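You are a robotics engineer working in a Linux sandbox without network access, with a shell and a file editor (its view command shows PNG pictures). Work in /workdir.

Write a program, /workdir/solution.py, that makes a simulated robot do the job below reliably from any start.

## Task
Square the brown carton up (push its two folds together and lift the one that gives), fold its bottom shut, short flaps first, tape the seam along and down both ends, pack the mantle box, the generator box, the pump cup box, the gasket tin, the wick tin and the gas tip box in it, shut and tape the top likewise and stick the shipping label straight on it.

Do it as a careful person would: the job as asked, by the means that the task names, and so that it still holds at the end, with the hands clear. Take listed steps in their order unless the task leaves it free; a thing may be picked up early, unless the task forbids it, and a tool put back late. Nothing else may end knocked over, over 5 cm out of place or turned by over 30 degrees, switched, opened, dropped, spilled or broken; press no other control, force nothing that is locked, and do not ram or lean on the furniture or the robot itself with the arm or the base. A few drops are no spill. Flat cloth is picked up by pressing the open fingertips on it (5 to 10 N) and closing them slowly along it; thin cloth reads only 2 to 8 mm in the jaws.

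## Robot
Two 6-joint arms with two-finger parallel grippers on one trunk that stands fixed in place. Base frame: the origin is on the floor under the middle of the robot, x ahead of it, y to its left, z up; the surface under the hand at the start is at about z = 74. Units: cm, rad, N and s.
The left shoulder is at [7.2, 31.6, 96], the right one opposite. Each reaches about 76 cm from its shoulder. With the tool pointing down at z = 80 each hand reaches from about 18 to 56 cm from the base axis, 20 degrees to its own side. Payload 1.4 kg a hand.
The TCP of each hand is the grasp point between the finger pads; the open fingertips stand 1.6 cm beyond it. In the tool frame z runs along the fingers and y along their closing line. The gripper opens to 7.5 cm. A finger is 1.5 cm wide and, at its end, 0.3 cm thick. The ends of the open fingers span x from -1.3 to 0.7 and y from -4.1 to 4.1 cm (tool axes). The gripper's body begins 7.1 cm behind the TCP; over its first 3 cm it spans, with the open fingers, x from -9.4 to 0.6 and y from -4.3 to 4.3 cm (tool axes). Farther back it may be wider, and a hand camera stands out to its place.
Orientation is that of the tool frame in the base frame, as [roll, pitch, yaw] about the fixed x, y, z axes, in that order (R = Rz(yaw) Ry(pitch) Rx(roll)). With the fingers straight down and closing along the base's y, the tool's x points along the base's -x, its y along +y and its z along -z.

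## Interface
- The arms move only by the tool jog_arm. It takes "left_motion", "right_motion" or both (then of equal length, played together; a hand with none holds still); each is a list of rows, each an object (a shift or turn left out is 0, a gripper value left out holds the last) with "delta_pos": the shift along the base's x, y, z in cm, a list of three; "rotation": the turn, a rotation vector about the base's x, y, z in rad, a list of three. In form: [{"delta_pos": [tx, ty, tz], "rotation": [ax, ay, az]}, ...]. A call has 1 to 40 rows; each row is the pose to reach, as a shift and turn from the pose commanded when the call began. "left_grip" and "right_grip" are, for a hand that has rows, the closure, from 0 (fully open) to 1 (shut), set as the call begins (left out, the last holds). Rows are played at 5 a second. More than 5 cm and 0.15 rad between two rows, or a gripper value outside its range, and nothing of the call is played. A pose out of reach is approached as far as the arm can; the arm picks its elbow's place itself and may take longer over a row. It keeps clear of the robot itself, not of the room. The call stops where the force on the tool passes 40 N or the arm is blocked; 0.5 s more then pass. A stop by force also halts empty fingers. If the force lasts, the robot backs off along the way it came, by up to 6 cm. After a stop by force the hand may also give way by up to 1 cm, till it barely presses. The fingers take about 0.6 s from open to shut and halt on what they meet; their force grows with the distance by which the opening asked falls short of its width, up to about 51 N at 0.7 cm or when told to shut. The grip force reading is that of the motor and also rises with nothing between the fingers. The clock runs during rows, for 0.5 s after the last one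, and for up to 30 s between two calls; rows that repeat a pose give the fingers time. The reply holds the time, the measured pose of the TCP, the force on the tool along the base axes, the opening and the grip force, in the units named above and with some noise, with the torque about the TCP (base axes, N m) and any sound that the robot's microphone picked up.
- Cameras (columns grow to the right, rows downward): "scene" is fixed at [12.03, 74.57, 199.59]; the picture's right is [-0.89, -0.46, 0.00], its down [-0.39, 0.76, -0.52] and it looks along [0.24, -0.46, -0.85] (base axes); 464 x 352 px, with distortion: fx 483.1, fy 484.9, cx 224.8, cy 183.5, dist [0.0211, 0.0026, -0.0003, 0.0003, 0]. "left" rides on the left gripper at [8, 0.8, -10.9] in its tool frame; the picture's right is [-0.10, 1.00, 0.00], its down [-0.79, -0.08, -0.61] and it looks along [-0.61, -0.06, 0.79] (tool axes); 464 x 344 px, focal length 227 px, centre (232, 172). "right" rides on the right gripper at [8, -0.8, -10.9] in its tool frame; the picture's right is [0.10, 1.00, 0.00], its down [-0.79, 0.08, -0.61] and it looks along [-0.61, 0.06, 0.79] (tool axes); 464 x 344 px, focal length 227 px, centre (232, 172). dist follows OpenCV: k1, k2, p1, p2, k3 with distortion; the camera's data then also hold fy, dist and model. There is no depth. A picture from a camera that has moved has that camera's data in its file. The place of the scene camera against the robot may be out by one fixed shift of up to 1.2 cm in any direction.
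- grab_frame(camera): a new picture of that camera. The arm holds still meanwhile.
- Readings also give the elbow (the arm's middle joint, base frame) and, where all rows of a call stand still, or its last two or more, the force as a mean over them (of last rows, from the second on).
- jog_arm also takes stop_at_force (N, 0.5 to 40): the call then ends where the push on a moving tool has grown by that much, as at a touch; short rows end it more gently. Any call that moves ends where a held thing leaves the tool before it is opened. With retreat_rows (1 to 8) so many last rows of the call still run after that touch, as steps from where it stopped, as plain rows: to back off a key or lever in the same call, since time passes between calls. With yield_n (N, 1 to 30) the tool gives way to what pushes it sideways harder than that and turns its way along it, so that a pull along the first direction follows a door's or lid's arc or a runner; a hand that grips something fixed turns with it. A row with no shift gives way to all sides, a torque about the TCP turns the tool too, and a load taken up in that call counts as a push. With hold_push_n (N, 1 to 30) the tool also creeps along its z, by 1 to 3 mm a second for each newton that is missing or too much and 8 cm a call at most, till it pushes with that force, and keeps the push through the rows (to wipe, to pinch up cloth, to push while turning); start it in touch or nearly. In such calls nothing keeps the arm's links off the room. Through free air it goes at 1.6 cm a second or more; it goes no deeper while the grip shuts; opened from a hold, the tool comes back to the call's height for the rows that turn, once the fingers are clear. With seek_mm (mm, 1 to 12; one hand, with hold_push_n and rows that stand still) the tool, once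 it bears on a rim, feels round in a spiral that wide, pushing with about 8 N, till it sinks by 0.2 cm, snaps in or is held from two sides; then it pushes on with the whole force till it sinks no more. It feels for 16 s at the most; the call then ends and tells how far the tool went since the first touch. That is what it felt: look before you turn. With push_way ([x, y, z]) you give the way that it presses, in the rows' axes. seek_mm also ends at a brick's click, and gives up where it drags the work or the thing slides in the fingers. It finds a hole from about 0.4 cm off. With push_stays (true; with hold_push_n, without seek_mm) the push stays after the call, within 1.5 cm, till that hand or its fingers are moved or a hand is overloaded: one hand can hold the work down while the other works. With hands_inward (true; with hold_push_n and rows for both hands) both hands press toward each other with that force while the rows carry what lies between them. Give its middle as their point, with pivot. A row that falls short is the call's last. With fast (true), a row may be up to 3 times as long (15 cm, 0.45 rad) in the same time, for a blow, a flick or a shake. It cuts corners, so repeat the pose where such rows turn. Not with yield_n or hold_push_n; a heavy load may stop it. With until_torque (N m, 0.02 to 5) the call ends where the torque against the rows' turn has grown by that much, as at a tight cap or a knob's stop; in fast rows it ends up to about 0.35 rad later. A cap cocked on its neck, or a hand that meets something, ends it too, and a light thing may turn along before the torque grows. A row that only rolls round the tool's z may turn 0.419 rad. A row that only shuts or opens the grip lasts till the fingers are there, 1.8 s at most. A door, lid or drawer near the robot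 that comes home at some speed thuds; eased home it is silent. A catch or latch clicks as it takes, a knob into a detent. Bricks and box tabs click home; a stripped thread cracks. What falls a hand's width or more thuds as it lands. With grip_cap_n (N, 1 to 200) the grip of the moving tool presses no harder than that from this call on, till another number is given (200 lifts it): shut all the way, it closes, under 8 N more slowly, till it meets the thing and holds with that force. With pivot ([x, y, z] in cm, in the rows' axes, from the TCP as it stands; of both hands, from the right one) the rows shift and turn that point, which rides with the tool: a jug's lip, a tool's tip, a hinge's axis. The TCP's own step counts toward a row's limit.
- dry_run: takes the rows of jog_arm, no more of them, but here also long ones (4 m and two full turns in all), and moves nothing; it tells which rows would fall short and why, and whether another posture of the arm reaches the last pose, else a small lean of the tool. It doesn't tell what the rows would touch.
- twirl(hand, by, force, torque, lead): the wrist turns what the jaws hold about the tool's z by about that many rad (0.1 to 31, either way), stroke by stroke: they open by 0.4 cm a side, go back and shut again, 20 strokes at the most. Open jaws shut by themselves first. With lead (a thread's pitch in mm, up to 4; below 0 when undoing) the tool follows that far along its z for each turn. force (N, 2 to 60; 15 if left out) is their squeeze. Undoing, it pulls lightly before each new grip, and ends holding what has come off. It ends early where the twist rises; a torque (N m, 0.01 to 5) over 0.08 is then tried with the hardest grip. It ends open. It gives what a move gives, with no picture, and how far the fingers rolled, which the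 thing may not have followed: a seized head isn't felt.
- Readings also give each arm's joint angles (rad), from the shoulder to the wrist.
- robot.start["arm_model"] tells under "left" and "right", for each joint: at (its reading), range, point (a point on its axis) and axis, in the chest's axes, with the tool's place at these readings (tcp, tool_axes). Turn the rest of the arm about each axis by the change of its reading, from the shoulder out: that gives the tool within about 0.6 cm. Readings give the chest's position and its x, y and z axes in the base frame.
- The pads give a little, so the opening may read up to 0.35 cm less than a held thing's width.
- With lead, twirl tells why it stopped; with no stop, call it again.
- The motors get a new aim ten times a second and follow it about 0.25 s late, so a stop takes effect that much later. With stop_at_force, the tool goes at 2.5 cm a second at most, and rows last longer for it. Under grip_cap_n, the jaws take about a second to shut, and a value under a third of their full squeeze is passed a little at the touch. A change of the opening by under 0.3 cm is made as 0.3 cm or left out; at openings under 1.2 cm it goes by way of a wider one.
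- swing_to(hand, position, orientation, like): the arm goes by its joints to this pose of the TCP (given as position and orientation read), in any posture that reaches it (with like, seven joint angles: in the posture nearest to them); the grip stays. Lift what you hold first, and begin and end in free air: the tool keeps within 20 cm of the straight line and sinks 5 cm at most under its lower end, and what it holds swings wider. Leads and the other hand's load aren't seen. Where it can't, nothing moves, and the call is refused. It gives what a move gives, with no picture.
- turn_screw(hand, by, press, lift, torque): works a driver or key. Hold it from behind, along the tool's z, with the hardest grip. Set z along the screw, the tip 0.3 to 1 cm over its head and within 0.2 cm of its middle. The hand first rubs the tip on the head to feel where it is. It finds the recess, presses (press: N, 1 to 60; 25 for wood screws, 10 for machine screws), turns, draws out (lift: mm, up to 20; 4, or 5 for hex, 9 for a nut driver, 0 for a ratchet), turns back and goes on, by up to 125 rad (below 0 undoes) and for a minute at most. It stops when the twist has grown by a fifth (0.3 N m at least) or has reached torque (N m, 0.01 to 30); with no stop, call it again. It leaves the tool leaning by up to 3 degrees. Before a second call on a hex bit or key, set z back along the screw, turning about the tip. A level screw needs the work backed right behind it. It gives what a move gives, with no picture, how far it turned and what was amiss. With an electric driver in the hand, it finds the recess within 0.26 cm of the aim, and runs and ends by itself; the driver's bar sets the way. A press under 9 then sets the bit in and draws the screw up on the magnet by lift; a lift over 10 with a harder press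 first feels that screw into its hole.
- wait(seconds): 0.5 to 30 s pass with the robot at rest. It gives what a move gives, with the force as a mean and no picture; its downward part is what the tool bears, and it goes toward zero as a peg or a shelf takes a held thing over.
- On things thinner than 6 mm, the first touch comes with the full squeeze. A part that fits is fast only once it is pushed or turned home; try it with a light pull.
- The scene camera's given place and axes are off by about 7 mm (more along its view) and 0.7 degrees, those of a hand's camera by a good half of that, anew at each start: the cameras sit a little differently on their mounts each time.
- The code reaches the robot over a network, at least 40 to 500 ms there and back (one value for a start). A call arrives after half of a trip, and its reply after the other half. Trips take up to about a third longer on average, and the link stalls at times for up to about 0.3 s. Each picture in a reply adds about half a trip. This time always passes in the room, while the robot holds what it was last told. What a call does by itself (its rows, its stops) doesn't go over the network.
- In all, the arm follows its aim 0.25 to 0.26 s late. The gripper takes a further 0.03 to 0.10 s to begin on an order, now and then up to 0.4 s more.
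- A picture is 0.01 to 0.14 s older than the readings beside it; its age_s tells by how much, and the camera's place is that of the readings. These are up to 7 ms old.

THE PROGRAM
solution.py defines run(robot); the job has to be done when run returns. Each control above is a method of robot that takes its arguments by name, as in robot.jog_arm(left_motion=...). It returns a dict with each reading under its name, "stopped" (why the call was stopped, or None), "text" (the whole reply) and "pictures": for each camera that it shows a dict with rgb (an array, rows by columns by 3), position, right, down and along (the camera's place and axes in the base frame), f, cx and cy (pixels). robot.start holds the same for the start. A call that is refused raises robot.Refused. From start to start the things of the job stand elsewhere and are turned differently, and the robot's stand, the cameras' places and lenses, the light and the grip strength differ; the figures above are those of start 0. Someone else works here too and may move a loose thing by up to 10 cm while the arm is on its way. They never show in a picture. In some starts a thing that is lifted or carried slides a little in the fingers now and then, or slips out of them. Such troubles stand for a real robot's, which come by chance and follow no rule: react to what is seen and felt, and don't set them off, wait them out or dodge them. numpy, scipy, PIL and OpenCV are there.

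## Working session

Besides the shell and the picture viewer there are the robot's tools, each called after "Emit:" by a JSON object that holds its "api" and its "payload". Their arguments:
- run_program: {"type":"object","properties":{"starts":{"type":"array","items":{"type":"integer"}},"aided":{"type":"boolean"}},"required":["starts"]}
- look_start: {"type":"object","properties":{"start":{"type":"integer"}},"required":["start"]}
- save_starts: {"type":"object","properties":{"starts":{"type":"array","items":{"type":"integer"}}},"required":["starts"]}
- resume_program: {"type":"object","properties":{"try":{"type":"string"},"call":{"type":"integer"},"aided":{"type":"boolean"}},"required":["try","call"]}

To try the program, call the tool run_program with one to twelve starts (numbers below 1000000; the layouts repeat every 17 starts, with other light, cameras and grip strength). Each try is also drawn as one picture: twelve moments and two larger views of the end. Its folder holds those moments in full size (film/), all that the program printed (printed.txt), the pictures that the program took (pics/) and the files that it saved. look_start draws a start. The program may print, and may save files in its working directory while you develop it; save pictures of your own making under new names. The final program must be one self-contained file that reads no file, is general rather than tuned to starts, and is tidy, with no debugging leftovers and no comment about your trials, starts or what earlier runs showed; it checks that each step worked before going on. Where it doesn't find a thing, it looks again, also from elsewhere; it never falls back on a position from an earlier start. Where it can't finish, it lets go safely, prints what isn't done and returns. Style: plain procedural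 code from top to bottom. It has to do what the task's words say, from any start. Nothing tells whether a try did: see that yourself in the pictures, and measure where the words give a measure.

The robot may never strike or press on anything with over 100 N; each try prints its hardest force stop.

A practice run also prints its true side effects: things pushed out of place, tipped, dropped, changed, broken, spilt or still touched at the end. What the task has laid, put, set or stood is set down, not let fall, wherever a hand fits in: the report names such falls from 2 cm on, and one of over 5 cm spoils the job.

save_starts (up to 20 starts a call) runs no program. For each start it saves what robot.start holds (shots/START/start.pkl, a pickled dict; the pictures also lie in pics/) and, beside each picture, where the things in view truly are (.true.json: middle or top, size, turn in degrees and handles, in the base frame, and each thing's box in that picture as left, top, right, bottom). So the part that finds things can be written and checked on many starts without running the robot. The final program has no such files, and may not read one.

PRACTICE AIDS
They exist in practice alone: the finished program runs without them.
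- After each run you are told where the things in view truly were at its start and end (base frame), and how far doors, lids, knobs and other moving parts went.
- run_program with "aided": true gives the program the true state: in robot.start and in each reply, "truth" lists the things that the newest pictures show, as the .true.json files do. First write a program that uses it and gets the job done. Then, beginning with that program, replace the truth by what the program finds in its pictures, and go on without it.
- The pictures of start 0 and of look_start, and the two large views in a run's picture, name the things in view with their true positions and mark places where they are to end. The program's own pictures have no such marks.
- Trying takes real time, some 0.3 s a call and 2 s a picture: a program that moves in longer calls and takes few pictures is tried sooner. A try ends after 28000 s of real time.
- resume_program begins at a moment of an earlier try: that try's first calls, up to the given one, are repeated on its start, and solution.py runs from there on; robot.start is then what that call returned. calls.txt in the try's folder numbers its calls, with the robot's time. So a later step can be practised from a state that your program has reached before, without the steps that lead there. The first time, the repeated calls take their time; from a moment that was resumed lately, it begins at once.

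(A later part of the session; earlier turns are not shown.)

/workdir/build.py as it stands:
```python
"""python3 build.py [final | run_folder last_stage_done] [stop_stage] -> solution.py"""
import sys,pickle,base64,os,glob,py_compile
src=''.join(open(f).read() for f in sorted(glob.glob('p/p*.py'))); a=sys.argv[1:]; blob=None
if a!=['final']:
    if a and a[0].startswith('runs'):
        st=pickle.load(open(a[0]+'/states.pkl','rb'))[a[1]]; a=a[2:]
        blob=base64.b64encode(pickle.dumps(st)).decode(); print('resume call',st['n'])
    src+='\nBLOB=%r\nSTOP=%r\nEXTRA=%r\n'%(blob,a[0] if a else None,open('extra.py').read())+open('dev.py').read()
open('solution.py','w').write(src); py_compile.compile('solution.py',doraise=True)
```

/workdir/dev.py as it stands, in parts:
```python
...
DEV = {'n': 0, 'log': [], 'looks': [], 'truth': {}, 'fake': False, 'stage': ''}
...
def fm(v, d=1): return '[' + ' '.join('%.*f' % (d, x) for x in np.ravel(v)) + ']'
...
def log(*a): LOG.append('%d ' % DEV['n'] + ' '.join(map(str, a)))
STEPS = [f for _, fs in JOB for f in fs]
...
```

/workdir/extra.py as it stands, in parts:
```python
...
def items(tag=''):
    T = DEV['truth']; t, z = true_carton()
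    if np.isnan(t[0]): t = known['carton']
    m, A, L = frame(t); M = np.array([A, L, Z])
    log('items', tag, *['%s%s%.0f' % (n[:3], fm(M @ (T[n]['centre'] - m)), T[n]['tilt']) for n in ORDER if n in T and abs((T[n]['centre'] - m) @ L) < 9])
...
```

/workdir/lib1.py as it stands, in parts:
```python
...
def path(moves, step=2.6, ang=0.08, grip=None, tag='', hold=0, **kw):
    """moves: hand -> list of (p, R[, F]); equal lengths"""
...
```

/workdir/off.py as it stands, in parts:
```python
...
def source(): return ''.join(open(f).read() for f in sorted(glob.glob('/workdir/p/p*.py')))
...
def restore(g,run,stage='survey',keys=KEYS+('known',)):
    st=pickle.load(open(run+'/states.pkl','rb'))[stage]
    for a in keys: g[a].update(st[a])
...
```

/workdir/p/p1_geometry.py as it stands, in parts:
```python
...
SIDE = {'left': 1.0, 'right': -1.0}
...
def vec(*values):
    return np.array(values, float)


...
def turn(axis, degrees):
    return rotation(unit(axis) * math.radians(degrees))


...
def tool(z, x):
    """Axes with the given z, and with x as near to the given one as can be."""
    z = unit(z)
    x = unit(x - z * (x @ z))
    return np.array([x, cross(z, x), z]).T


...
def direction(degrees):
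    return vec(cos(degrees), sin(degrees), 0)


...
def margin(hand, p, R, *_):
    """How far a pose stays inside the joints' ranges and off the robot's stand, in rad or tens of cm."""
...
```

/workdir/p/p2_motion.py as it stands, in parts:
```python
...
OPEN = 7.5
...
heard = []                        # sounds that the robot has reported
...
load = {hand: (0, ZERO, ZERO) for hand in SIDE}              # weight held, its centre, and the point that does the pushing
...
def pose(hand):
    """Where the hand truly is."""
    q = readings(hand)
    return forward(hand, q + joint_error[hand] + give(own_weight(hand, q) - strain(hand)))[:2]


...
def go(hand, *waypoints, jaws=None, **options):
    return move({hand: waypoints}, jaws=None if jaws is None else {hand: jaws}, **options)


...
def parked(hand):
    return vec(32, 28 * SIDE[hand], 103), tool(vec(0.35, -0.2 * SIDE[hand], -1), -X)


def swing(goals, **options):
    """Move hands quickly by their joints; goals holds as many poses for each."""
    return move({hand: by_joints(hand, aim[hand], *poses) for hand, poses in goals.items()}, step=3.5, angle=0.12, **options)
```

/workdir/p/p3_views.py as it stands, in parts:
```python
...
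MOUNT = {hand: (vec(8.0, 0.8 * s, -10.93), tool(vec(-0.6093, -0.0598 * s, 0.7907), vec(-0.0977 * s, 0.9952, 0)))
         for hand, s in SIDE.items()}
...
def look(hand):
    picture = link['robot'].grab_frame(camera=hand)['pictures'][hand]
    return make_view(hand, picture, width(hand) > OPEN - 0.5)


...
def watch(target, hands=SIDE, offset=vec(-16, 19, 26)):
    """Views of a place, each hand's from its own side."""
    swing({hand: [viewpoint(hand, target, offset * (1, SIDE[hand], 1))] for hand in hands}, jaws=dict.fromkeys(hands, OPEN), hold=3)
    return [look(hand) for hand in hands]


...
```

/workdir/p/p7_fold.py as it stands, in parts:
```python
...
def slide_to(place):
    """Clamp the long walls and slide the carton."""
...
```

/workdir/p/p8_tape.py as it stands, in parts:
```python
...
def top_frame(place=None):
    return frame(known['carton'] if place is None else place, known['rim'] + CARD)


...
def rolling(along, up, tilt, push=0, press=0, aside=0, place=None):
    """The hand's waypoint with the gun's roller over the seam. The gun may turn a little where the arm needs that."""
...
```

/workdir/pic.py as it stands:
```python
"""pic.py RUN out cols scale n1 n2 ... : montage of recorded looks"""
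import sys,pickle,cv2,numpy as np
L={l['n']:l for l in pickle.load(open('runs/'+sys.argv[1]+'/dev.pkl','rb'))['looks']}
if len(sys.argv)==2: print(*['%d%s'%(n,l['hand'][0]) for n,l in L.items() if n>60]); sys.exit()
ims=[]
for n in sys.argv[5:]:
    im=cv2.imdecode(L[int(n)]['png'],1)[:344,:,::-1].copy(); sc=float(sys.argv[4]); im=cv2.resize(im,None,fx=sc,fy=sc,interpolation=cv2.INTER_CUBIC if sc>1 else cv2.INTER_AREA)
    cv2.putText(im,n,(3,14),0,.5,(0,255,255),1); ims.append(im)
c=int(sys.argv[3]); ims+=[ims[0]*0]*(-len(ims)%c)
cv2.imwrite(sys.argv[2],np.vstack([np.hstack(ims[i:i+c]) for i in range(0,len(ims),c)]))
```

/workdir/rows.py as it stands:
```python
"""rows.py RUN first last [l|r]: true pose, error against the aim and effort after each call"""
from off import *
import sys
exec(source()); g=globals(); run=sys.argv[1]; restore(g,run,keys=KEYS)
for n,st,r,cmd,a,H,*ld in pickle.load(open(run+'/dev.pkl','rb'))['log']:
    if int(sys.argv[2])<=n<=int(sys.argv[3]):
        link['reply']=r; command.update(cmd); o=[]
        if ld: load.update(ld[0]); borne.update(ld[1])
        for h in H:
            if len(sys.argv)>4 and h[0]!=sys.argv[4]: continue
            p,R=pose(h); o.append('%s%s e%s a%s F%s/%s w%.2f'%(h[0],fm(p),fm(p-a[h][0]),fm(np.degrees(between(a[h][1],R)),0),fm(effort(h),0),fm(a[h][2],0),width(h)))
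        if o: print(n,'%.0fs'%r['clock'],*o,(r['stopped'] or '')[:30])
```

View /workdir/t0.png

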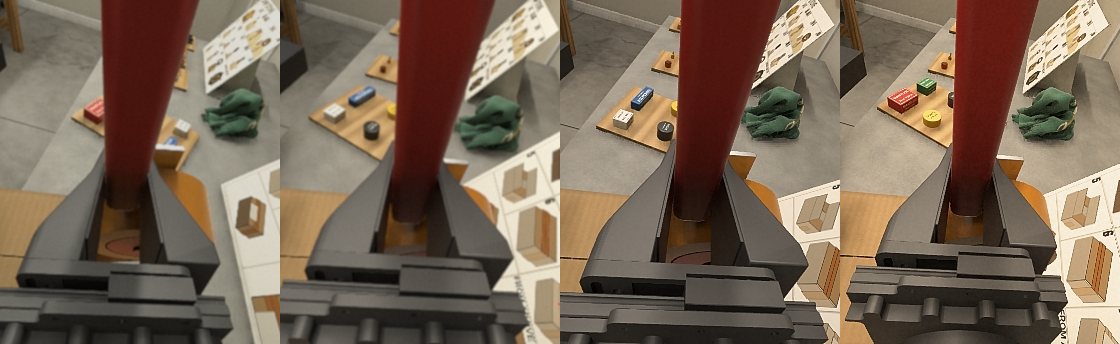

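```bash
cd /workdir; python3 - <<'P'
import pickle
for run in ('132_start1','132_start6','132_start8'):
    D=pickle.load(open('runs/'+run+'/dev.pkl','rb')); k=0
    for l in D['looks']:
        if l['n']>140 and l['n']<175 and 'red tape gun' in l['truth'] and (l['hand']=='scene' or k==0):
            k=1; o=l['truth']['red tape gun']; print(run,l['n'],{a:b for a,b in o.items() if a not in('name','box')})
P
python3 rows.py runs/132_start1 143 148 r;  python3 rows.py runs/132_start6 151 156 r; python3 rows.py runs/132_start6 163 167 r
```

```text
132_start1 142 {'centre': [53.5, -24.4, 78.1], 'size': [30.7, 12.5, 5.8], 'yaw': 1.0, 'tilt': 0, 'foot_top_z': [75.2, 81.0], 'handles': [[44.2, -26.3, 78.1]]}
132_start1 157 {'centre': [55.8, -2.3, 102.3], 'size': [30.7, 12.5, 5.8], 'yaw': 54.0, 'tilt': 97, 'foot_top_z': [86.0, 118.5], 'handles': [[53.1, -3.9, 111.3]]}
132_start1 162 {'centre': [56.0, -2.4, 102.2], 'size': [30.7, 12.5, 5.8], 'yaw': 56.0, 'tilt': 96, 'foot_top_z': [86.1, 118.3], 'handles': [[53.5, -3.8, 111.3]]}
132_start1 167 {'centre': [56.1, -2.4, 101.8], 'size': [30.7, 12.5, 5.8], 'yaw': 59.0, 'tilt': 96, 'foot_top_z': [85.7, 117.9], 'handles': [[53.7, -3.8, 110.9]]}
132_start6 150 {'centre': [43.2, -30.8, 78.1], 'size': [30.7, 12.5, 5.8], 'yaw': 2.0, 'tilt': 0, 'foot_top_z': [75.2, 81.0], 'handles': [[34.0, -32.8, 78.1]]}
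132_start6 165 {'centre': [55.5, -4.0, 102.0], 'size': [30.7, 12.5, 5.8], 'yaw': 28.0, 'tilt': 92, 'foot_top_z': [86.0, 118.1], 'handles': [[52.8, -4.7, 111.1]]}
132_start6 169 {'centre': [48.6, -5.3, 108.0], 'size': [30.7, 12.5, 5.8], 'yaw': 12.0, 'tilt': 91, 'foot_top_z': [91.5, 124.5], 'handles': [[44.3, -6.1, 116.5]]}
132_start6 174 {'centre': [29.9, -8.6, 106.5], 'size': [30.7, 12.5, 5.8], 'yaw': 11.0, 'tilt': 91, 'foot_top_z': [91.3, 121.7], 'handles': [[22.2, -10.1, 111.8]]}
132_start8 150 {'centre': [40.4, -31.0, 78.1], 'size': [30.7, 12.5, 5.8], 'yaw': 0.0, 'tilt': 0, 'foot_top_z': [75.2, 81.0], 'handles': [[31.0, -32.7, 78.1]]}
132_start8 165 {'centre': [54.9, -2.4, 101.6], 'size': [30.7, 12.5, 5.8], 'yaw': 24.0, 'tilt': 91, 'foot_top_z': [85.8, 117.4], 'handles': [[52.5, -3.0, 110.8]]}
132_start8 169 {'centre': [47.9, -4.2, 108.0], 'size': [30.7, 12.5, 5.8], 'yaw': 12.0, 'tilt': 89, 'foot_top_z': [91.5, 124.5], 'handles': [[43.9, -5.1, 116.6]]}
132_start8 174 {'centre': [29.8, -8.9, 106.6], 'size': [30.7, 12.5, 5.8], 'yaw': 14.0, 'tilt': 90, 'foot_top_z': [91.3, 121.9], 'handles': [[22.2, -10.8, 112.0]]}
143 352s r[45.9 -26.4 86.6] e[-0.2 -0.0 -0.1] a[0 0 -0] F[0 0 -0]/[0 0 0] w7.50 
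145 354s r[48.2 -26.5 81.6] e[-0.2 -0.1 0.0] a[-0 -0 0] F[-0 0 1]/[0 0 0] w6.01 
146 357s r[48.9 -26.5 78.1] e[-0.2 -0.1 0.4] a[-0 0 0] F[1 0 -2]/[0 0 0] w6.01 
147 359s r[49.0 -26.4 78.1] e[-0.1 0.0 0.4] a[0 0 0] F[1 0 -2]/[0 0 0] w2.18 
148 363s r[49.0 -26.5 88.6] e[-0.2 -0.2 -0.1] a[-0 0 0] F[-1 0 1]/[0 0 0] w2.18 
151 336s r[35.9 -32.6 86.7] e[-0.2 -0.0 -0.0] a[-0 0 -0] F[1 0 -1]/[0 0 0] w7.44 
153 338s r[38.1 -32.6 81.6] e[-0.2 0.0 -0.0] a[0 -0 0] F[-0 0 1]/[0 0 0] w6.04 
154 341s r[38.7 -32.5 77.7] e[-0.3 0.1 -0.0] a[0 1 0] F[1 -0 -1]/[0 0 0] w6.04 
155 343s r[38.6 -32.5 77.6] e[-0.4 0.1 -0.1] a[-0 1 -0] F[0 -0 -1]/[0 0 0] w2.18 
156 346s r[39.1 -32.6 88.5] e[-0.0 -0.1 -0.2] a[-1 1 -0] F[-1 0 1]/[0 0 0] w2.18 
163 367s r[51.7 -4.3 110.7] e[-0.3 -0.1 0.8] a[2 -0 1] F[1 1 -3]/[0 0 0] w2.18 
164 371s r[53.8 -3.8 106.6] e[0.0 0.1 0.5] a[1 -0 0] F[-5 -1 -1]/[-6 -1 0] w2.18 
167 375s r[50.3 -4.6 110.1] e[0.0 -0.1 -0.1] a[1 -1 0] F[-6 -1 -1]/[-6 -1 0] w2.18 
```

```bash
cd /workdir; cat p/p3_views.py | sed -n 1,75p; grep -n "def watch" -A28 p/p*.py | cut -d- -f3- | head -60
```

```text
# ---------------------------------------------------------------- pictures

FOCAL, CENTRE = 227.2, vec(231.5, 171.5)
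MOUNT = {hand: (vec(8.0, 0.8 * s, -10.93), tool(vec(-0.6093, -0.0598 * s, 0.7907), vec(-0.0977 * s, 0.9952, 0)))
         for hand, s in SIDE.items()}
FINGER_ENDS = np.array([[0.6, -3.9, 1.5], [0.6, 3.86, 1.5]])          # of the open jaws, in the tool's axes
MARK = vec(46.5, 24, 75)
OWN_HAND = np.array([[168, 128], [186, 148], [182, 235], [275, 235], [275, 148], [292, 125], [320, 150], [400, 205],
                     [435, 260], [464, 344], [0, 344], [20, 265], [60, 210], [140, 152]])

white = {hand: np.zeros(2) for hand in SIDE}                 # each camera's colour cast


def make_view(hand, picture, jaws_open=True):
    """A picture with the joint readings that it was taken at and a mask of what the hand leaves free."""
    place, axes = MOUNT[hand]
    R = np.array([picture[key] for key in ('right', 'down', 'along')]).T @ axes.T
    q = inverse(hand, np.array(picture['position']) - R @ place + base_error[hand], R)
    rgb = np.asarray(picture['rgb'], np.uint8)
    free = np.ones(rgb.shape[:2], np.uint8)
    cv2.fillPoly(free, [OWN_HAND], 0)
    if not jaws_open:
        free[125:, 100:364] = 0
    view = {'hand': hand, 'q': q + give(own_weight(hand, q)), 'rgb': rgb, 'free': free}
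    view['camera'] = camera_pose(view)
    return view


def mounted(hand):
    """The camera's place and axes in the tool's."""
    return MOUNT[hand][0] + mount_error[hand][:3], MOUNT[hand][1] @ rotation(mount_error[hand][3:])


def camera_pose(view):
    p, R = forward(view['hand'], view['q'] + joint_error[view['hand']])[:2]
    place, axes = mounted(view['hand'])
    return p + R @ place, R @ axes


def project(camera, points):
    """Pixels of points; those behind the camera land far outside the picture."""
    local = (points - camera[0]) @ camera[1]
    return np.where(local[..., 2:] > 1, CENTRE + FOCAL * local[..., :2] / np.maximum(local[..., 2:], 1), -9999)


def sample(image, pixels):
    """Values of an image at an array of pixels with two leading axes; 0 outside."""
    return cv2.remap(image, pixels.astype(np.float32), None, cv2.INTER_LINEAR)


def features(view):
    """Rays to and descriptors of the distinct points of a picture."""
    points, codes = cv2.SIFT_create(0, 3, 0.015).detectAndCompute(cv2.cvtColor(view['rgb'], cv2.COLOR_RGB2GRAY), view['free'])
    if len(points) < 2:
        return np.zeros((2, 3)) + Z, np.zeros((2, 128))
    rays = np.c_[(np.array([point.pt for point in points]) - 0.25 - CENTRE) / FOCAL, np.ones(len(points))]
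    return rays / np.linalg.norm(rays, axis=1, keepdims=True), np.sqrt(codes / codes.sum(1, keepdims=True))


def epipolar(cameras, pairs):
    """By how many pixels each pair of rays misses meeting."""
    i, j, a, b = pairs
    places, axes = (np.array(part) for part in zip(*cameras))
    a, b, base = np.einsum('nij,nj->ni', axes[i], a), np.einsum('nij,nj->ni', axes[j], b), places[j] - places[i]
    return FOCAL * (np.cross(a, b) * base).sum(1) / np.sqrt((np.cross(base, a) ** 2 + np.cross(base, b) ** 2).sum(1))


def match(views):
    """Pairs of rays from two views that seem to show the same point."""
    found = [features(view) for view in views]
    parts = []
    for i, (rays, codes) in enumerate(found):
        for j, (other_rays, other_codes) in enumerate(found[:i]):

    """Views of a place, each hand's from its own side."""
    swing({hand: [viewpoint(hand, target, offset * (1, SIDE[hand], 1))] for hand in hands}, jaws=dict.fromkeys(hands, OPEN), hold=3)
    return [look(hand) for hand in hands]


def adopt(errors):
    """Set the errors of both arms. The readings are true, or nearly so, at one mark on the table."""
    for hand, values in zip(SIDE, errors.reshape(2, -1)):
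        joint_error[hand], mount_error[hand], base_error[hand] = values[:6], values[6:12], ZERO
        mark = MARK * (1, SIDE[hand], 1)
        q = inverse(hand, mark, tool(-Z, -X))
        base_error[hand] = mark + values[12:] - forward(hand, q + values[:6] + give(own_weight(hand, q)))[0]


def calibrate(views):
    """Find the errors of the joints' readings and of the cameras' mounts from how the views agree."""
    pairs = match(views)
    if len(pairs[0]) < 200:
        raise Trouble('the pictures show too little to calibrate the arms')
    ends = {hand: finger_ends([view for view in views if view['hand'] == hand]) for hand in SIDE}

    def misses(errors):
        adopt(errors)
        tips = [project(mounted(hand), FINGER_ENDS) - ends[hand] for hand in SIDE]
        return np.r_[epipolar([camera_pose(view) for view in views], pairs), np.tile(np.ravel(tips), 40) / 2]

    spread = np.tile(np.r_[np.radians([0.3, 0.3, 0.3, 2, 1.7, 2]), [0.25] * 3, [0.004] * 3, [0.2] * 3], 2)
    errors, before = np.zeros(len(spread)), dict(base_error)
```

```bash
cd /workdir; cp extra.py v/extra_base.py; grep -n "def viewpoint" -A16 p/p3_views.py; cat >> extra.py <<'P'
def wall_views():
    for turn_to in (40, 75):
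        slide_to(vec(42, -3, turn_to)) if turn_to < 50 else None
    middle, ahead, left = top_frame()
    far = middle + 11.35 * ahead - 5 * Z
    near = middle - 11.35 * ahead - 5 * Z
    watch(far, ['left'], vec(-3, 22, 14)); watch(far, ['left'], vec(2, 18, 14))
    swing({'left': [parked('left')]})
    watch(near, ['right'], vec(-10, 16, 16))
STEPS[STEPS.index(take_label)] = wall_views; wall_views.__name__ = 'take_label'
P
python3 build.py runs/132_start6 tape_seam2 take_label
```

```text
111:def viewpoint(hand, target, offset):
112-    """A pose that puts the camera at an offset from the target and shows that clear of the fingers."""
113-    for nearer in (0, 3, 6, 9, 12):
114-        place = target + offset - nearer * outward(hand, target + offset)
115-        sight = tool(target - place, -outward(hand, target) - Z)
116-        R = turn(sight[:, 1], 17) @ sight
117-        if margin(hand, place - R @ MOUNT[hand][0], R) > 0.06:
118-            break
119-    return place - R @ MOUNT[hand][0], R
120-
121-
122-def watch(target, hands=SIDE, offset=vec(-16, 19, 26)):
123-    """Views of a place, each hand's from its own side."""
124-    swing({hand: [viewpoint(hand, target, offset * (1, SIDE[hand], 1))] for hand in hands}, jaws=dict.fromkeys(hands, OPEN), hold=3)
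125-    return [look(hand) for hand in hands]
126-
127-
resume call 446
```

Emit:
{"api": "resume_program", "payload": {"try": "runs/132_start6", "call": 446, "aided": true}}

```text
start 6: the program ran to its end; ended at 1123 s after 2 calls; force stops 0; side effects: none; picture: runs/133_start6/film.png
truly, at the start (base frame, cm): mantle box middle [57.3, 40.2, 76.7], turned -99.0 degrees; brown carton inside top [39.3, 7.7, 81.8], turned -93.0 degrees; generator box middle [35.9, 42.5, 76.4], turned -99.0 degrees; pump cup box middle [55.9, 29.8, 76.6], turned -95.0 degrees; gasket tin middle [46.9, 42.1, 76.4], turned -100.0 degrees; wick tin middle [45.5, 31.1, 76.8], turned -95.0 degrees; gas tip box middle [34.5, 31.6, 76.5], turned -95.0 degrees; shipping label middle [44.4, -46.3, 82.7], turned -88.0 degrees; brown carton back bottom flap middle [34.2, -7.1, 75.1], turned to 0.0 degrees (shut 90.0, open 0.0); brown carton front bottom flap middle [34.9, 7.9, 74.2], turned to 0.0 degrees (shut 90.0, open 0.0); brown carton left bottom flap middle [35.4, 11.4, 74.8], turned to 0.0 degrees (shut 90.0, open 0.0); brown carton back wall middle [43.0, -7.5, 75.1], turned to 178.0 degrees (shut 90.0, open 0.0); brown carton left wall middle [43.9, 11.0, 74.8], turned to 2.0 degrees (shut 90.0, open 0.0); brown carton back top flap middle [51.9, -7.9, 75.1], turned to 0.0 degrees (shut 90.0, open 0.0); order board middle [45.7, 36.7, 74.6], turned -97.0 degrees; brown carton front top flap middle [52.6, 7.1, 74.2], turned to 0.0 degrees (shut 90.0, open 0.0)
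truly, at the end (base frame, cm): brown carton middle [42.9, 1.2, 79.2], turned 10.0 degrees; shipping label middle [44.4, -46.3, 82.7], turned -88.0 degrees; brown carton back wall middle [45.4, -13.9, 79.2], turned to 89.6 degrees (shut 90.0, open 0.0); brown carton back top flap middle [44.7, -10.2, 84.3], turned to 90.2 degrees (shut 90.0, open 0.0); brown carton front top flap middle [43.6, -2.5, 84.3], turned to 90.2 degrees (shut 90.0, open 0.0); brown carton back bottom flap middle [44.7, -10.2, 74.2], turned to 90.0 degrees (shut 90.0, open 0.0); brown carton left top flap middle [36.9, -7.6, 83.9], turned to 90.4 degrees (shut 90.0, open 0.0); red tape gun middle [45.5, -31.0, 78.1], turned 2.0 degrees; brown carton right top flap middle [51.4, -5.1, 83.9], turned to 89.9 degrees (shut 90.0, open 0.0); brown carton left wall middle [33.1, -8.2, 79.2], turned to 90.4 degrees (shut 90.0, open 0.0); brown carton right wall middle [55.2, -4.5, 79.2], turned to 90.4 degrees (shut 90.0, open 0.0); packing tool board middle [44.6, -37.8, 74.6], turned -88.0 degrees; label feeder middle [47.0, -46.2, 78.9], turned -88.0 degrees; order board middle [45.7, 36.7, 74.6], turned -97.0 degrees; carton leaflet middle [77.4, -4.4, 87.3], turned -97.0 degrees
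truly, parts that move: brown carton back bottom flap turns from 90 (shut) to 0 (open) degrees: 0 at the start, -11.5 to 90.3 on the way, 90 at the end; brown carton front bottom flap turns from 90 (shut) to 0 (open) degrees: 0 at the start, -0.9 to 90.3 on the way, 90 at the end; brown carton left bottom flap turns from 90 (shut) to 0 (open) degrees: 0 at the start, 0 to 165.1 on the way, 89.7 at the end; brown carton back wall turns from 90 (shut) to 0 (open) degrees: 178 at the start, 45 to 178 on the way, 89.6 at the end; brown carton left wall turns from 90 (shut) to 0 (open) degrees: 2 at the start, 2 to 135 on the way, 90.4 at the end; brown carton back top flap turns from 90 (shut) to 0 (open) degrees: 0 at the start, -1.3 to 90.3 on the way, 90.2 at the end; brown carton front top flap turns from 90 (shut) to 0 (open) degrees: 0 at the start, -1.9 to 90.3 on the way, 90.2 at the end; brown carton left top flap turns from 90 (shut) to 0 (open) degrees: 0 at the start, -1.7 to 162.9 on the way, 90.4 at the end
FAILED take_label 448 Trouble('a pose is out of reach') move:343 < both:381 < slide_to:1140 < w:5 < wall_views:66
```

```bash
cd /workdir; cp v/extra_base.py extra.py; cat >> extra.py <<'P'
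def wall_views():
    middle, ahead, left = top_frame()
    far = middle + 11.35 * ahead - 5 * Z
    near = middle - 11.35 * ahead - 5 * Z
    def view(hand, target, place, up):
        sight = tool(target - place, up); R = turn(sight[:, 1], 17) @ sight
        return place - R @ MOUNT[hand][0], R
    for hand, target, offs in (('right', far, [(6, -14, 14), (9, -10, 15), (8, -4, 17)]), ('left', far, [(5, 18, 14)]), ('left', near, [(-12, 12, 14)])):
        for o in offs:
            place = target + vec(*o)
            best = max((view(hand, target, place, direction(a) - 0.3 * Z) for a in range(0, 360, 10)), key=lambda w: margin(hand, *w))
            print(hand, o, margin(hand, *best))
            if margin(hand, *best) > 0:
                swing({hand: [parked(hand), best]}, jaws={hand: OPEN}, hold=3); look(hand)
        swing({hand: [parked(hand)]})
STEPS[STEPS.index(take_label)] = wall_views; wall_views.__name__ = 'take_label'
P
python3 build.py runs/132_start6 tape_seam2 take_label; cat > /tmp/t.py <<'P'
import sys; sys.path.insert(0,'/workdir')
from off import *
exec(source()); g=globals(); restore(g,'/workdir/runs/132_start6','tape_seam2')
middle, ahead, left = top_frame(); far = middle + 11.35 * ahead - 5 * Z
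def view(hand, target, place, up):
    sight = tool(target - place, up); R = turn(sight[:, 1], 17) @ sight
    return place - R @ MOUNT[hand][0], R
for hand in SIDE:
  for o in [(x,y*SIDE[hand],z) for x in (3,6,9) for y in (8,14,20,26) for z in (8,14,20)]:
    place=far+vec(*o); m=max(margin(hand,*view(hand,far,place,direction(a)-.3*Z)) for a in range(0,360,15))
    if m>0: print(hand,o,'%.2f'%m,end='; ')
P
python3 /tmp/t.py
```

```text
resume call 446
left (3, 8.0, 8) 0.22; left (3, 8.0, 14) 0.20; left (3, 8.0, 20) 0.15; left (3, 14.0, 8) 0.32; left (3, 14.0, 14) 0.24; left (3, 14.0, 20) 0.17; left (3, 20.0, 8) 0.32; left (3, 20.0, 14) 0.28; left (3, 20.0, 20) 0.26; left (3, 26.0, 8) 0.31; left (3, 26.0, 14) 0.30; left (3, 26.0, 20) 0.23; left (6, 8.0, 8) 0.03; left (6, 8.0, 14) 0.03; left (6, 14.0, 8) 0.20; left (6, 14.0, 14) 0.12; left (6, 14.0, 20) 0.06; left (6, 20.0, 8) 0.19; left (6, 20.0, 14) 0.16; left (6, 20.0, 20) 0.16; left (6, 26.0, 8) 0.15; left (6, 26.0, 14) 0.19; left (6, 26.0, 20) 0.17; left (9, 20.0, 14) 0.04; left (9, 20.0, 20) 0.04; left (9, 26.0, 20) 0.06; right (3, -8.0, 8) 0.24; right (3, -8.0, 14) 0.19; right (3, -8.0, 20) 0.14; right (3, -14.0, 8) 0.26; right (3, -14.0, 14) 0.20; right (3, -14.0, 20) 0.21; right (3, -20.0, 8) 0.20; right (3, -20.0, 14) 0.26; right (3, -20.0, 20) 0.20; right (3, -26.0, 8) 0.21; right (3, -26.0, 14) 0.17; right (3, -26.0, 20) 0.14; right (6, -14.0, 14) 0.13; right (6, -14.0, 20) 0.11; right (6, -20.0, 8) 0.04; right (6, -20.0, 14) 0.15; right (6, -26.0, 14) 0.11; 
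```

```bash
cd /workdir; python3 - <<'P'
s=open('extra.py').read()
s=s.replace("(('right', far, [(6, -14, 14), (9, -10, 15), (8, -4, 17)]), ('left', far, [(5, 18, 14)]), ('left', near, [(-12, 12, 14)]))","(('left', far, [(6, 14, 12), (6, 9, 13)]), ('left', near, [(-12, 12, 14)]))")
open('extra.py','w').write(s)
P
python3 build.py runs/132_start6 tape_seam2 take_label
```

```text
resume call 446
```

Emit:
{"api": "resume_program", "payload": {"try": "runs/132_start6", "call": 446}}

```text
start 6: the program ran to its end; ended at 1154 s after 10 calls; force stops 0; side effects: none; picture: runs/134_start6/film.png
truly, at the start (base frame, cm): mantle box middle [57.3, 40.2, 76.7], turned -99.0 degrees; brown carton inside top [39.3, 7.7, 81.8], turned -93.0 degrees; generator box middle [35.9, 42.5, 76.4], turned -99.0 degrees; pump cup box middle [55.9, 29.8, 76.6], turned -95.0 degrees; gasket tin middle [46.9, 42.1, 76.4], turned -100.0 degrees; wick tin middle [45.5, 31.1, 76.8], turned -95.0 degrees; gas tip box middle [34.5, 31.6, 76.5], turned -95.0 degrees; shipping label middle [44.4, -46.3, 82.7], turned -88.0 degrees; brown carton back bottom flap middle [34.2, -7.1, 75.1], turned to 0.0 degrees (shut 90.0, open 0.0); brown carton front bottom flap middle [34.9, 7.9, 74.2], turned to 0.0 degrees (shut 90.0, open 0.0); brown carton left bottom flap middle [35.4, 11.4, 74.8], turned to 0.0 degrees (shut 90.0, open 0.0); brown carton back wall middle [43.0, -7.5, 75.1], turned to 178.0 degrees (shut 90.0, open 0.0); brown carton left wall middle [43.9, 11.0, 74.8], turned to 2.0 degrees (shut 90.0, open 0.0); brown carton back top flap middle [51.9, -7.9, 75.1], turned to 0.0 degrees (shut 90.0, open 0.0); order board middle [45.7, 36.7, 74.6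], turned -97.0 degrees; brown carton front top flap middle [52.6, 7.1, 74.2], turned to 0.0 degrees (shut 90.0, open 0.0)
truly, at the end (base frame, cm): brown carton middle [44.2, -0.3, 79.2], turned 2.0 degrees; shipping label middle [44.4, -46.3, 82.7], turned -88.0 degrees; brown carton left top flap middle [37.1, -8.2, 83.9], turned to 90.4 degrees (shut 90.0, open 0.0); brown carton back top flap middle [44.5, -11.8, 84.3], turned to 90.2 degrees (shut 90.0, open 0.0); brown carton front top flap middle [44.4, -4.1, 84.3], turned to 90.2 degrees (shut 90.0, open 0.0); brown carton back wall middle [44.6, -15.6, 79.2], turned to 89.6 degrees (shut 90.0, open 0.0); brown carton left wall middle [33.2, -8.3, 79.2], turned to 90.4 degrees (shut 90.0, open 0.0); brown carton right top flap middle [51.8, -7.7, 83.9], turned to 89.9 degrees (shut 90.0, open 0.0); red tape gun middle [45.5, -31.0, 78.1], turned 2.0 degrees; order board middle [45.7, 36.7, 74.6], turned -97.0 degrees; packing tool board middle [44.6, -37.8, 74.6], turned -88.0 degrees; label feeder middle [47.0, -46.2, 78.9], turned -88.0 degrees
truly, parts that move: brown carton back bottom flap turns from 90 (shut) to 0 (open) degrees: 0 at the start, 0 to 0 on the way, 0 at the end; brown carton front bottom flap turns from 90 (shut) to 0 (open) degrees: 0 at the start, 0 to 0 on the way, 0 at the end; brown carton left bottom flap turns from 90 (shut) to 0 (open) degrees: 0 at the start, 0 to 0 on the way, 0 at the end; brown carton back wall turns from 90 (shut) to 0 (open) degrees: 178 at the start, 89.6 to 178 on the way, 89.6 at the end; brown carton left wall turns from 90 (shut) to 0 (open) degrees: 2 at the start, 2 to 90.4 on the way, 90.4 at the end; brown carton back top flap turns from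 90 (shut) to 0 (open) degrees: 0 at the start, 0 to 90.2 on the way, 90.2 at the end; brown carton front top flap turns from 90 (shut) to 0 (open) degrees: 0 at the start, 0 to 90.2 on the way, 90.2 at the end; brown carton left top flap turns from 90 (shut) to 0 (open) degrees: 90.4 at the start, 90.4 to 90.4 on the way, 90.4 at the end
left (6, 14, 12) 0.1746838179338721
left (6, 9, 13) 0.08474748478205818
left (-12, 12, 14) 0.28398146497953686
DONE 456 1153.6
```

```bash
cd /workdir; python3 pic.py 134_start6; python3 pic.py 134_start6 t0.png 3 1 $(python3 pic.py 134_start6 | tr -d 'lrs')
```

```text
449l 452l 455l
```

View /workdir/t0.png

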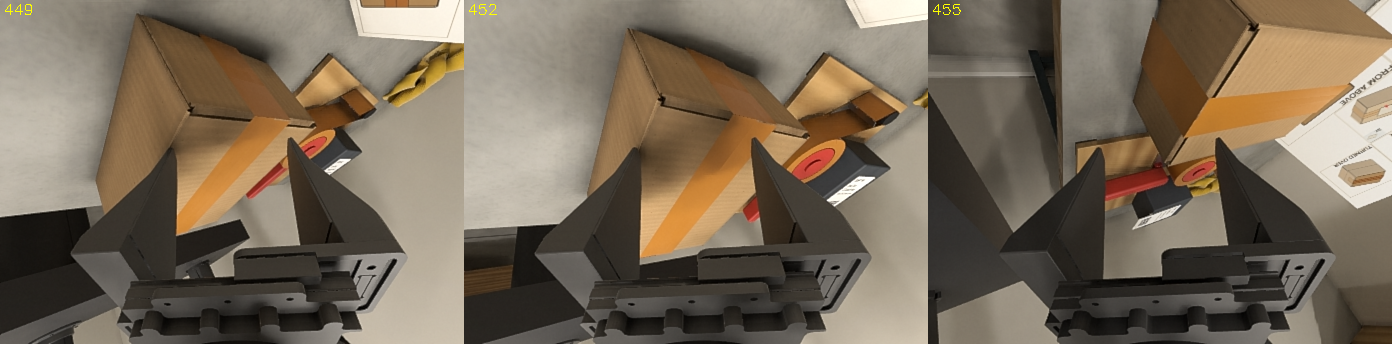

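```bash
cd /workdir; python3 - <<'P'
import pickle,cv2,numpy as np
L={l['n']:cv2.imdecode(l['png'],1)[...,::-1] for l in pickle.load(open('runs/134_start6/dev.pkl','rb'))['looks']}
a=L[449][15:165,170:330]; b=L[452][25:175,190:350]; c=L[455][20:170,200:360]
im=np.hstack([cv2.resize(x,None,fx=3,fy=3,interpolation=cv2.INTER_CUBIC) for x in (a,b,c)])
cv2.imwrite('t0.png',np.clip(im*1.35,0,255).astype(np.uint8))
P
ls v | head -80; ls *.png
```

```text
V1.pkl
V29.pkl
V8.pkl
a.png
a.txt
all1.png
all2.png
b.png
b.txt
c.png
cal_0.pkl
cal_1.pkl
cal_10.pkl
cal_11.pkl
cal_12.pkl
cal_13.pkl
cal_14.pkl
cal_15.pkl
cal_16.pkl
cal_2.pkl
cal_3.pkl
cal_4.pkl
cal_5.pkl
cal_6.pkl
cal_7.pkl
cal_8.pkl
cal_9.pkl
cala.pkl
calb.pkl
extra_base.py
known_0.pkl
known_1.pkl
known_10.pkl
known_11.pkl
known_12.pkl
known_13.pkl
known_14.pkl
known_15.pkl
known_16.pkl
known_2.pkl
known_3.pkl
known_4.pkl
known_5.pkl
known_6.pkl
known_7.pkl
known_8.pkl
known_9.pkl
lay.png
m.png
m1.pkl
m2.png
m29.pkl
m8.pkl
s0_left.png
s0_right.png
s0_scene.png
sel.pkl
self.pkl
e1.png
e2.png
e30.png
e45.png
e60.png
h.png
h0.png
h1.png
t0.png
t1.png
t2.png
t3.png
```

View /workdir/t0.png

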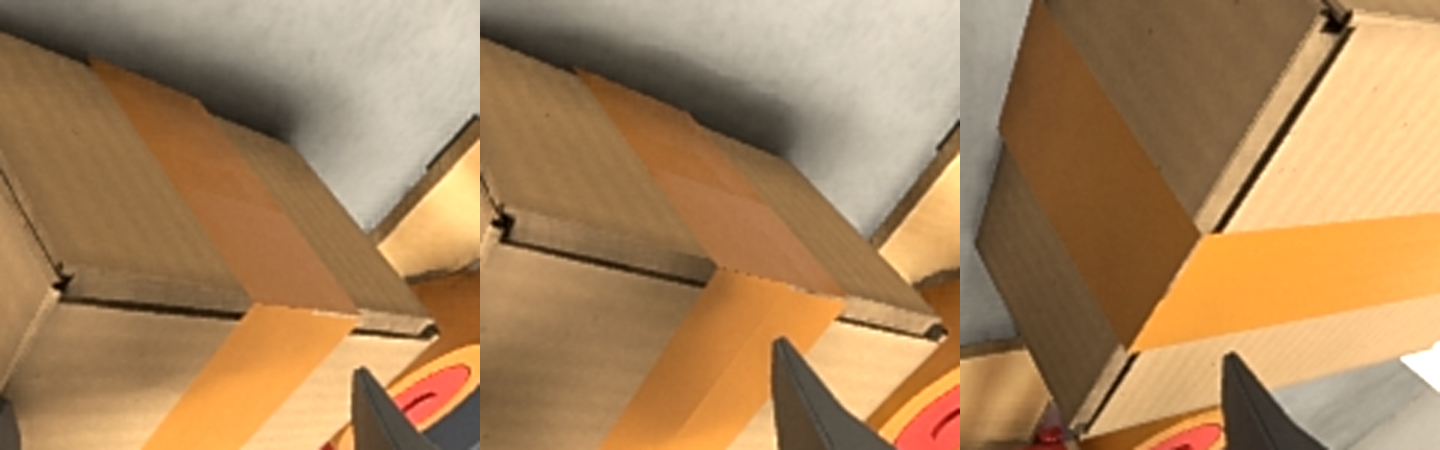

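```bash
cd /workdir; cp v/extra_base.py extra.py; cat >> extra.py <<'P'
def roll(places):
    out = set()
    for b in places:
        a = DEV.get('last'); b = np.r_[b, 0, 0][:5]; DEV['last'] = b
        fine = a is not None and abs(b[0]) > 12.4 and abs(a[0]) > 12.4
        k = max(1, int(np.ceil(max(abs(b[1] - a[1]) / 0.7, abs(b[2] - a[2]) / 5, abs(b[3] - a[3]) / 3.1)))) if fine else 1
        for i in range(1, k + 1):
            c = a + (b - a) * i / k if fine else b
            heard.clear(); go('right', rolling(*c), step=0.5, angle=0.05); out |= set(heard)
            p, R = pose('right'); m, A, L = top_frame(); r = np.array([A, L, Z]) @ (p + R @ load['right'][2] - m)
            if heard or fine: log('at', fm(c[:4]), fm(r[::2]), *heard)
    return out
P
python3 build.py runs/132_start6 fold_flaps2 tape_seam2
```

```text
resume call 402
```

Emit:
{"api": "resume_program", "payload": {"try": "runs/132_start6", "call": 402}}

```text
start 6: the program ran to its end; ended at 1140 s after 74 calls; force stops 0; side effects: none; picture: runs/135_start6/film.png
truly, at the start (base frame, cm): mantle box middle [57.3, 40.2, 76.7], turned -99.0 degrees; brown carton inside top [39.3, 7.7, 81.8], turned -93.0 degrees; generator box middle [35.9, 42.5, 76.4], turned -99.0 degrees; pump cup box middle [55.9, 29.8, 76.6], turned -95.0 degrees; gasket tin middle [46.9, 42.1, 76.4], turned -100.0 degrees; wick tin middle [45.5, 31.1, 76.8], turned -95.0 degrees; gas tip box middle [34.5, 31.6, 76.5], turned -95.0 degrees; shipping label middle [44.4, -46.3, 82.7], turned -88.0 degrees; brown carton back bottom flap middle [34.2, -7.1, 75.1], turned to 0.0 degrees (shut 90.0, open 0.0); brown carton front bottom flap middle [34.9, 7.9, 74.2], turned to 0.0 degrees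 (shut 90.0, open 0.0); brown carton left bottom flap middle [35.4, 11.4, 74.8], turned to 0.0 degrees (shut 90.0, open 0.0); brown carton back wall middle [43.0, -7.5, 75.1], turned to 178.0 degrees (shut 90.0, open 0.0); brown carton left wall middle [43.9, 11.0, 74.8], turned to 2.0 degrees (shut 90.0, open 0.0); brown carton back top flap middle [51.9, -7.9, 75.1], turned to 0.0 degrees (shut 90.0, open 0.0); order board middle [45.7, 36.7, 74.6], turned -97.0 degrees; brown carton front top flap middle [52.6, 7.1, 74.2], turned to 0.0 degrees (shut 90.0, open 0.0)
truly, at the end (base frame, cm): brown carton middle [43.0, 1.2, 79.2], turned 9.0 degrees; shipping label middle [44.4, -46.3, 82.7], turned -88.0 degrees; brown carton left top flap middle [37.0, -7.7, 83.9], turned to 90.3 degrees (shut 90.0, open 0.0); brown carton left wall middle [33.2, -8.3, 79.2], turned to 90.4 degrees (shut 90.0, open 0.0); brown carton front top flap middle [43.6, -2.6, 84.3], turned to 90.3 degrees (shut 90.0, open 0.0); brown carton back top flap middle [44.8, -10.3, 84.3], turned to 90.1 degrees (shut 90.0, open 0.0); brown carton back wall middle [45.4, -14.0, 79.2], turned to 89.6 degrees (shut 90.0, open 0.0); brown carton right top flap middle [51.5, -5.2, 83.9], turned to 90.0 degrees (shut 90.0, open 0.0); red tape gun middle [45.6, -30.9, 78.1], turned 2.0 degrees; packing tool board middle [44.6, -37.8, 74.6], turned -88.0 degrees; label feeder middle [47.0, -46.2, 78.9], turned -88.0 degrees
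truly, parts that move: brown carton back bottom flap turns from 90 (shut) to 0 (open) degrees: 0 at the start, -11.5 to 90.3 on the way, 90 at the end; brown carton front bottom flap turns from 90 (shut) to 0 (open) degrees: 0 at the start, -0.9 to 90.3 on the way, 90 at the end; brown carton left bottom flap turns from 90 (shut) to 0 (open) degrees: 0 at the start, 0 to 165.1 on the way, 89.7 at the end; brown carton back wall turns from 90 (shut) to 0 (open) degrees: 178 at the start, 45 to 178 on the way, 89.6 at the end; brown carton left wall turns from 90 (shut) to 0 (open) degrees: 2 at the start, 2 to 135 on the way, 90.4 at the end; brown carton back top flap turns from 90 (shut) to 0 (open) degrees: 0 at the start, -1.3 to 90.3 on the way, 90.1 at the end; brown carton front top flap turns from 90 (shut) to 0 (open) degrees: 0 at the start, -1.9 to 90.3 on the way, 90.3 at the end; brown carton left top flap turns from 90 (shut) to 0 (open) degrees: 0 at the start, -1.7 to 162.9 on the way, 90.3 at the end
DONE 476 1139.4
```

```bash
cd /workdir; grep " at " runs/135_start6/log.txt | cut -d' ' -f3-
```

```text
at [57.8 -35.1 1.1] 0.64 None
[12.7 -5.4 5.0 0.0] [12.9 -4.9]
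[12.7 -5.4 4.5 -3.0] [12.8 -5.1] rip
[12.7 -5.4 4.0 -6.0] [12.7 -4.5]
[12.7 -4.8 5.0 -6.0] [12.9 -4.9]
[12.7 -4.1 6.0 -6.0] [12.9 -4.7]
[12.7 -3.5 7.0 -6.0] [12.9 -4.0] rip
[12.7 -3.0 8.8 -6.0] [12.9 -3.2]
[12.7 -2.4 10.5 -6.0] [12.9 -3.0]
[12.7 -1.8 12.2 -6.0] [12.9 -2.1]
[12.7 -1.3 14.0 -6.0] [12.9 -1.7] rip
[12.7 -0.9 14.5 -4.5] [12.9 -1.0]
[12.7 -0.5 15.0 -3.0] [13.0 -0.6]
[9.0 1.1 15.0 0.0] [8.6 1.5] rip
[3.0 1.1 28.0 -1.0] [2.8 1.6] rip rip
[-2.5 1.1 44.0 -1.0] [-2.6 1.6] rip rip rip
[-11.0 1.1 47.0 -1.0] [-14.9 -2.2] rip rip
[-13.5 -0.7 50.0 0.0] [-14.0 -1.1]
[-13.6 -1.3 50.0 0.0] [-14.0 -1.7]
[-13.8 -2.0 50.0 0.0] [-14.5 -2.5]
[-13.9 -2.6 50.0 0.0] [-14.4 -3.0]
[-12.6 -2.9 50.0 0.0] [-12.9 -3.1]
[-12.6 -2.9 50.0 3.0] [-12.4 -3.0]
[-12.6 -2.9 50.0 6.0] [-12.4 -2.9] rip
[-12.6 -3.5 50.0 6.0] [-12.1 -3.1]
[-12.6 -4.1 50.0 6.0] [-12.1 -3.6] rip
[-12.6 -4.6 50.0 6.0] [-12.1 -4.2]
[-12.6 -5.2 50.0 6.0] [-12.1 -4.9] snap rip
[-12.6 -5.8 50.0 6.0] [-12.1 -5.4]
[-12.6 -5.8 45.6 6.0] [-12.1 -5.2]
[-12.6 -5.8 41.2 6.0] [-12.1 -5.1] snap
[-12.6 -5.8 36.8 6.0] [-11.7 -5.1]
[-12.6 -5.8 32.4 6.0] [-11.7 -4.9]
[-12.6 -5.8 28.0 6.0] [-11.7 -4.8]
[-12.6 -5.8 28.0 3.0] [-11.7 -4.8]
[-12.6 -5.8 28.0 0.0] [-12.6 -5.4]
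[-14.5 -5.8 25.0 0.0] [-14.6 -5.6]
[-16.5 -5.8 22.0 0.0] [-16.5 -5.5]
```

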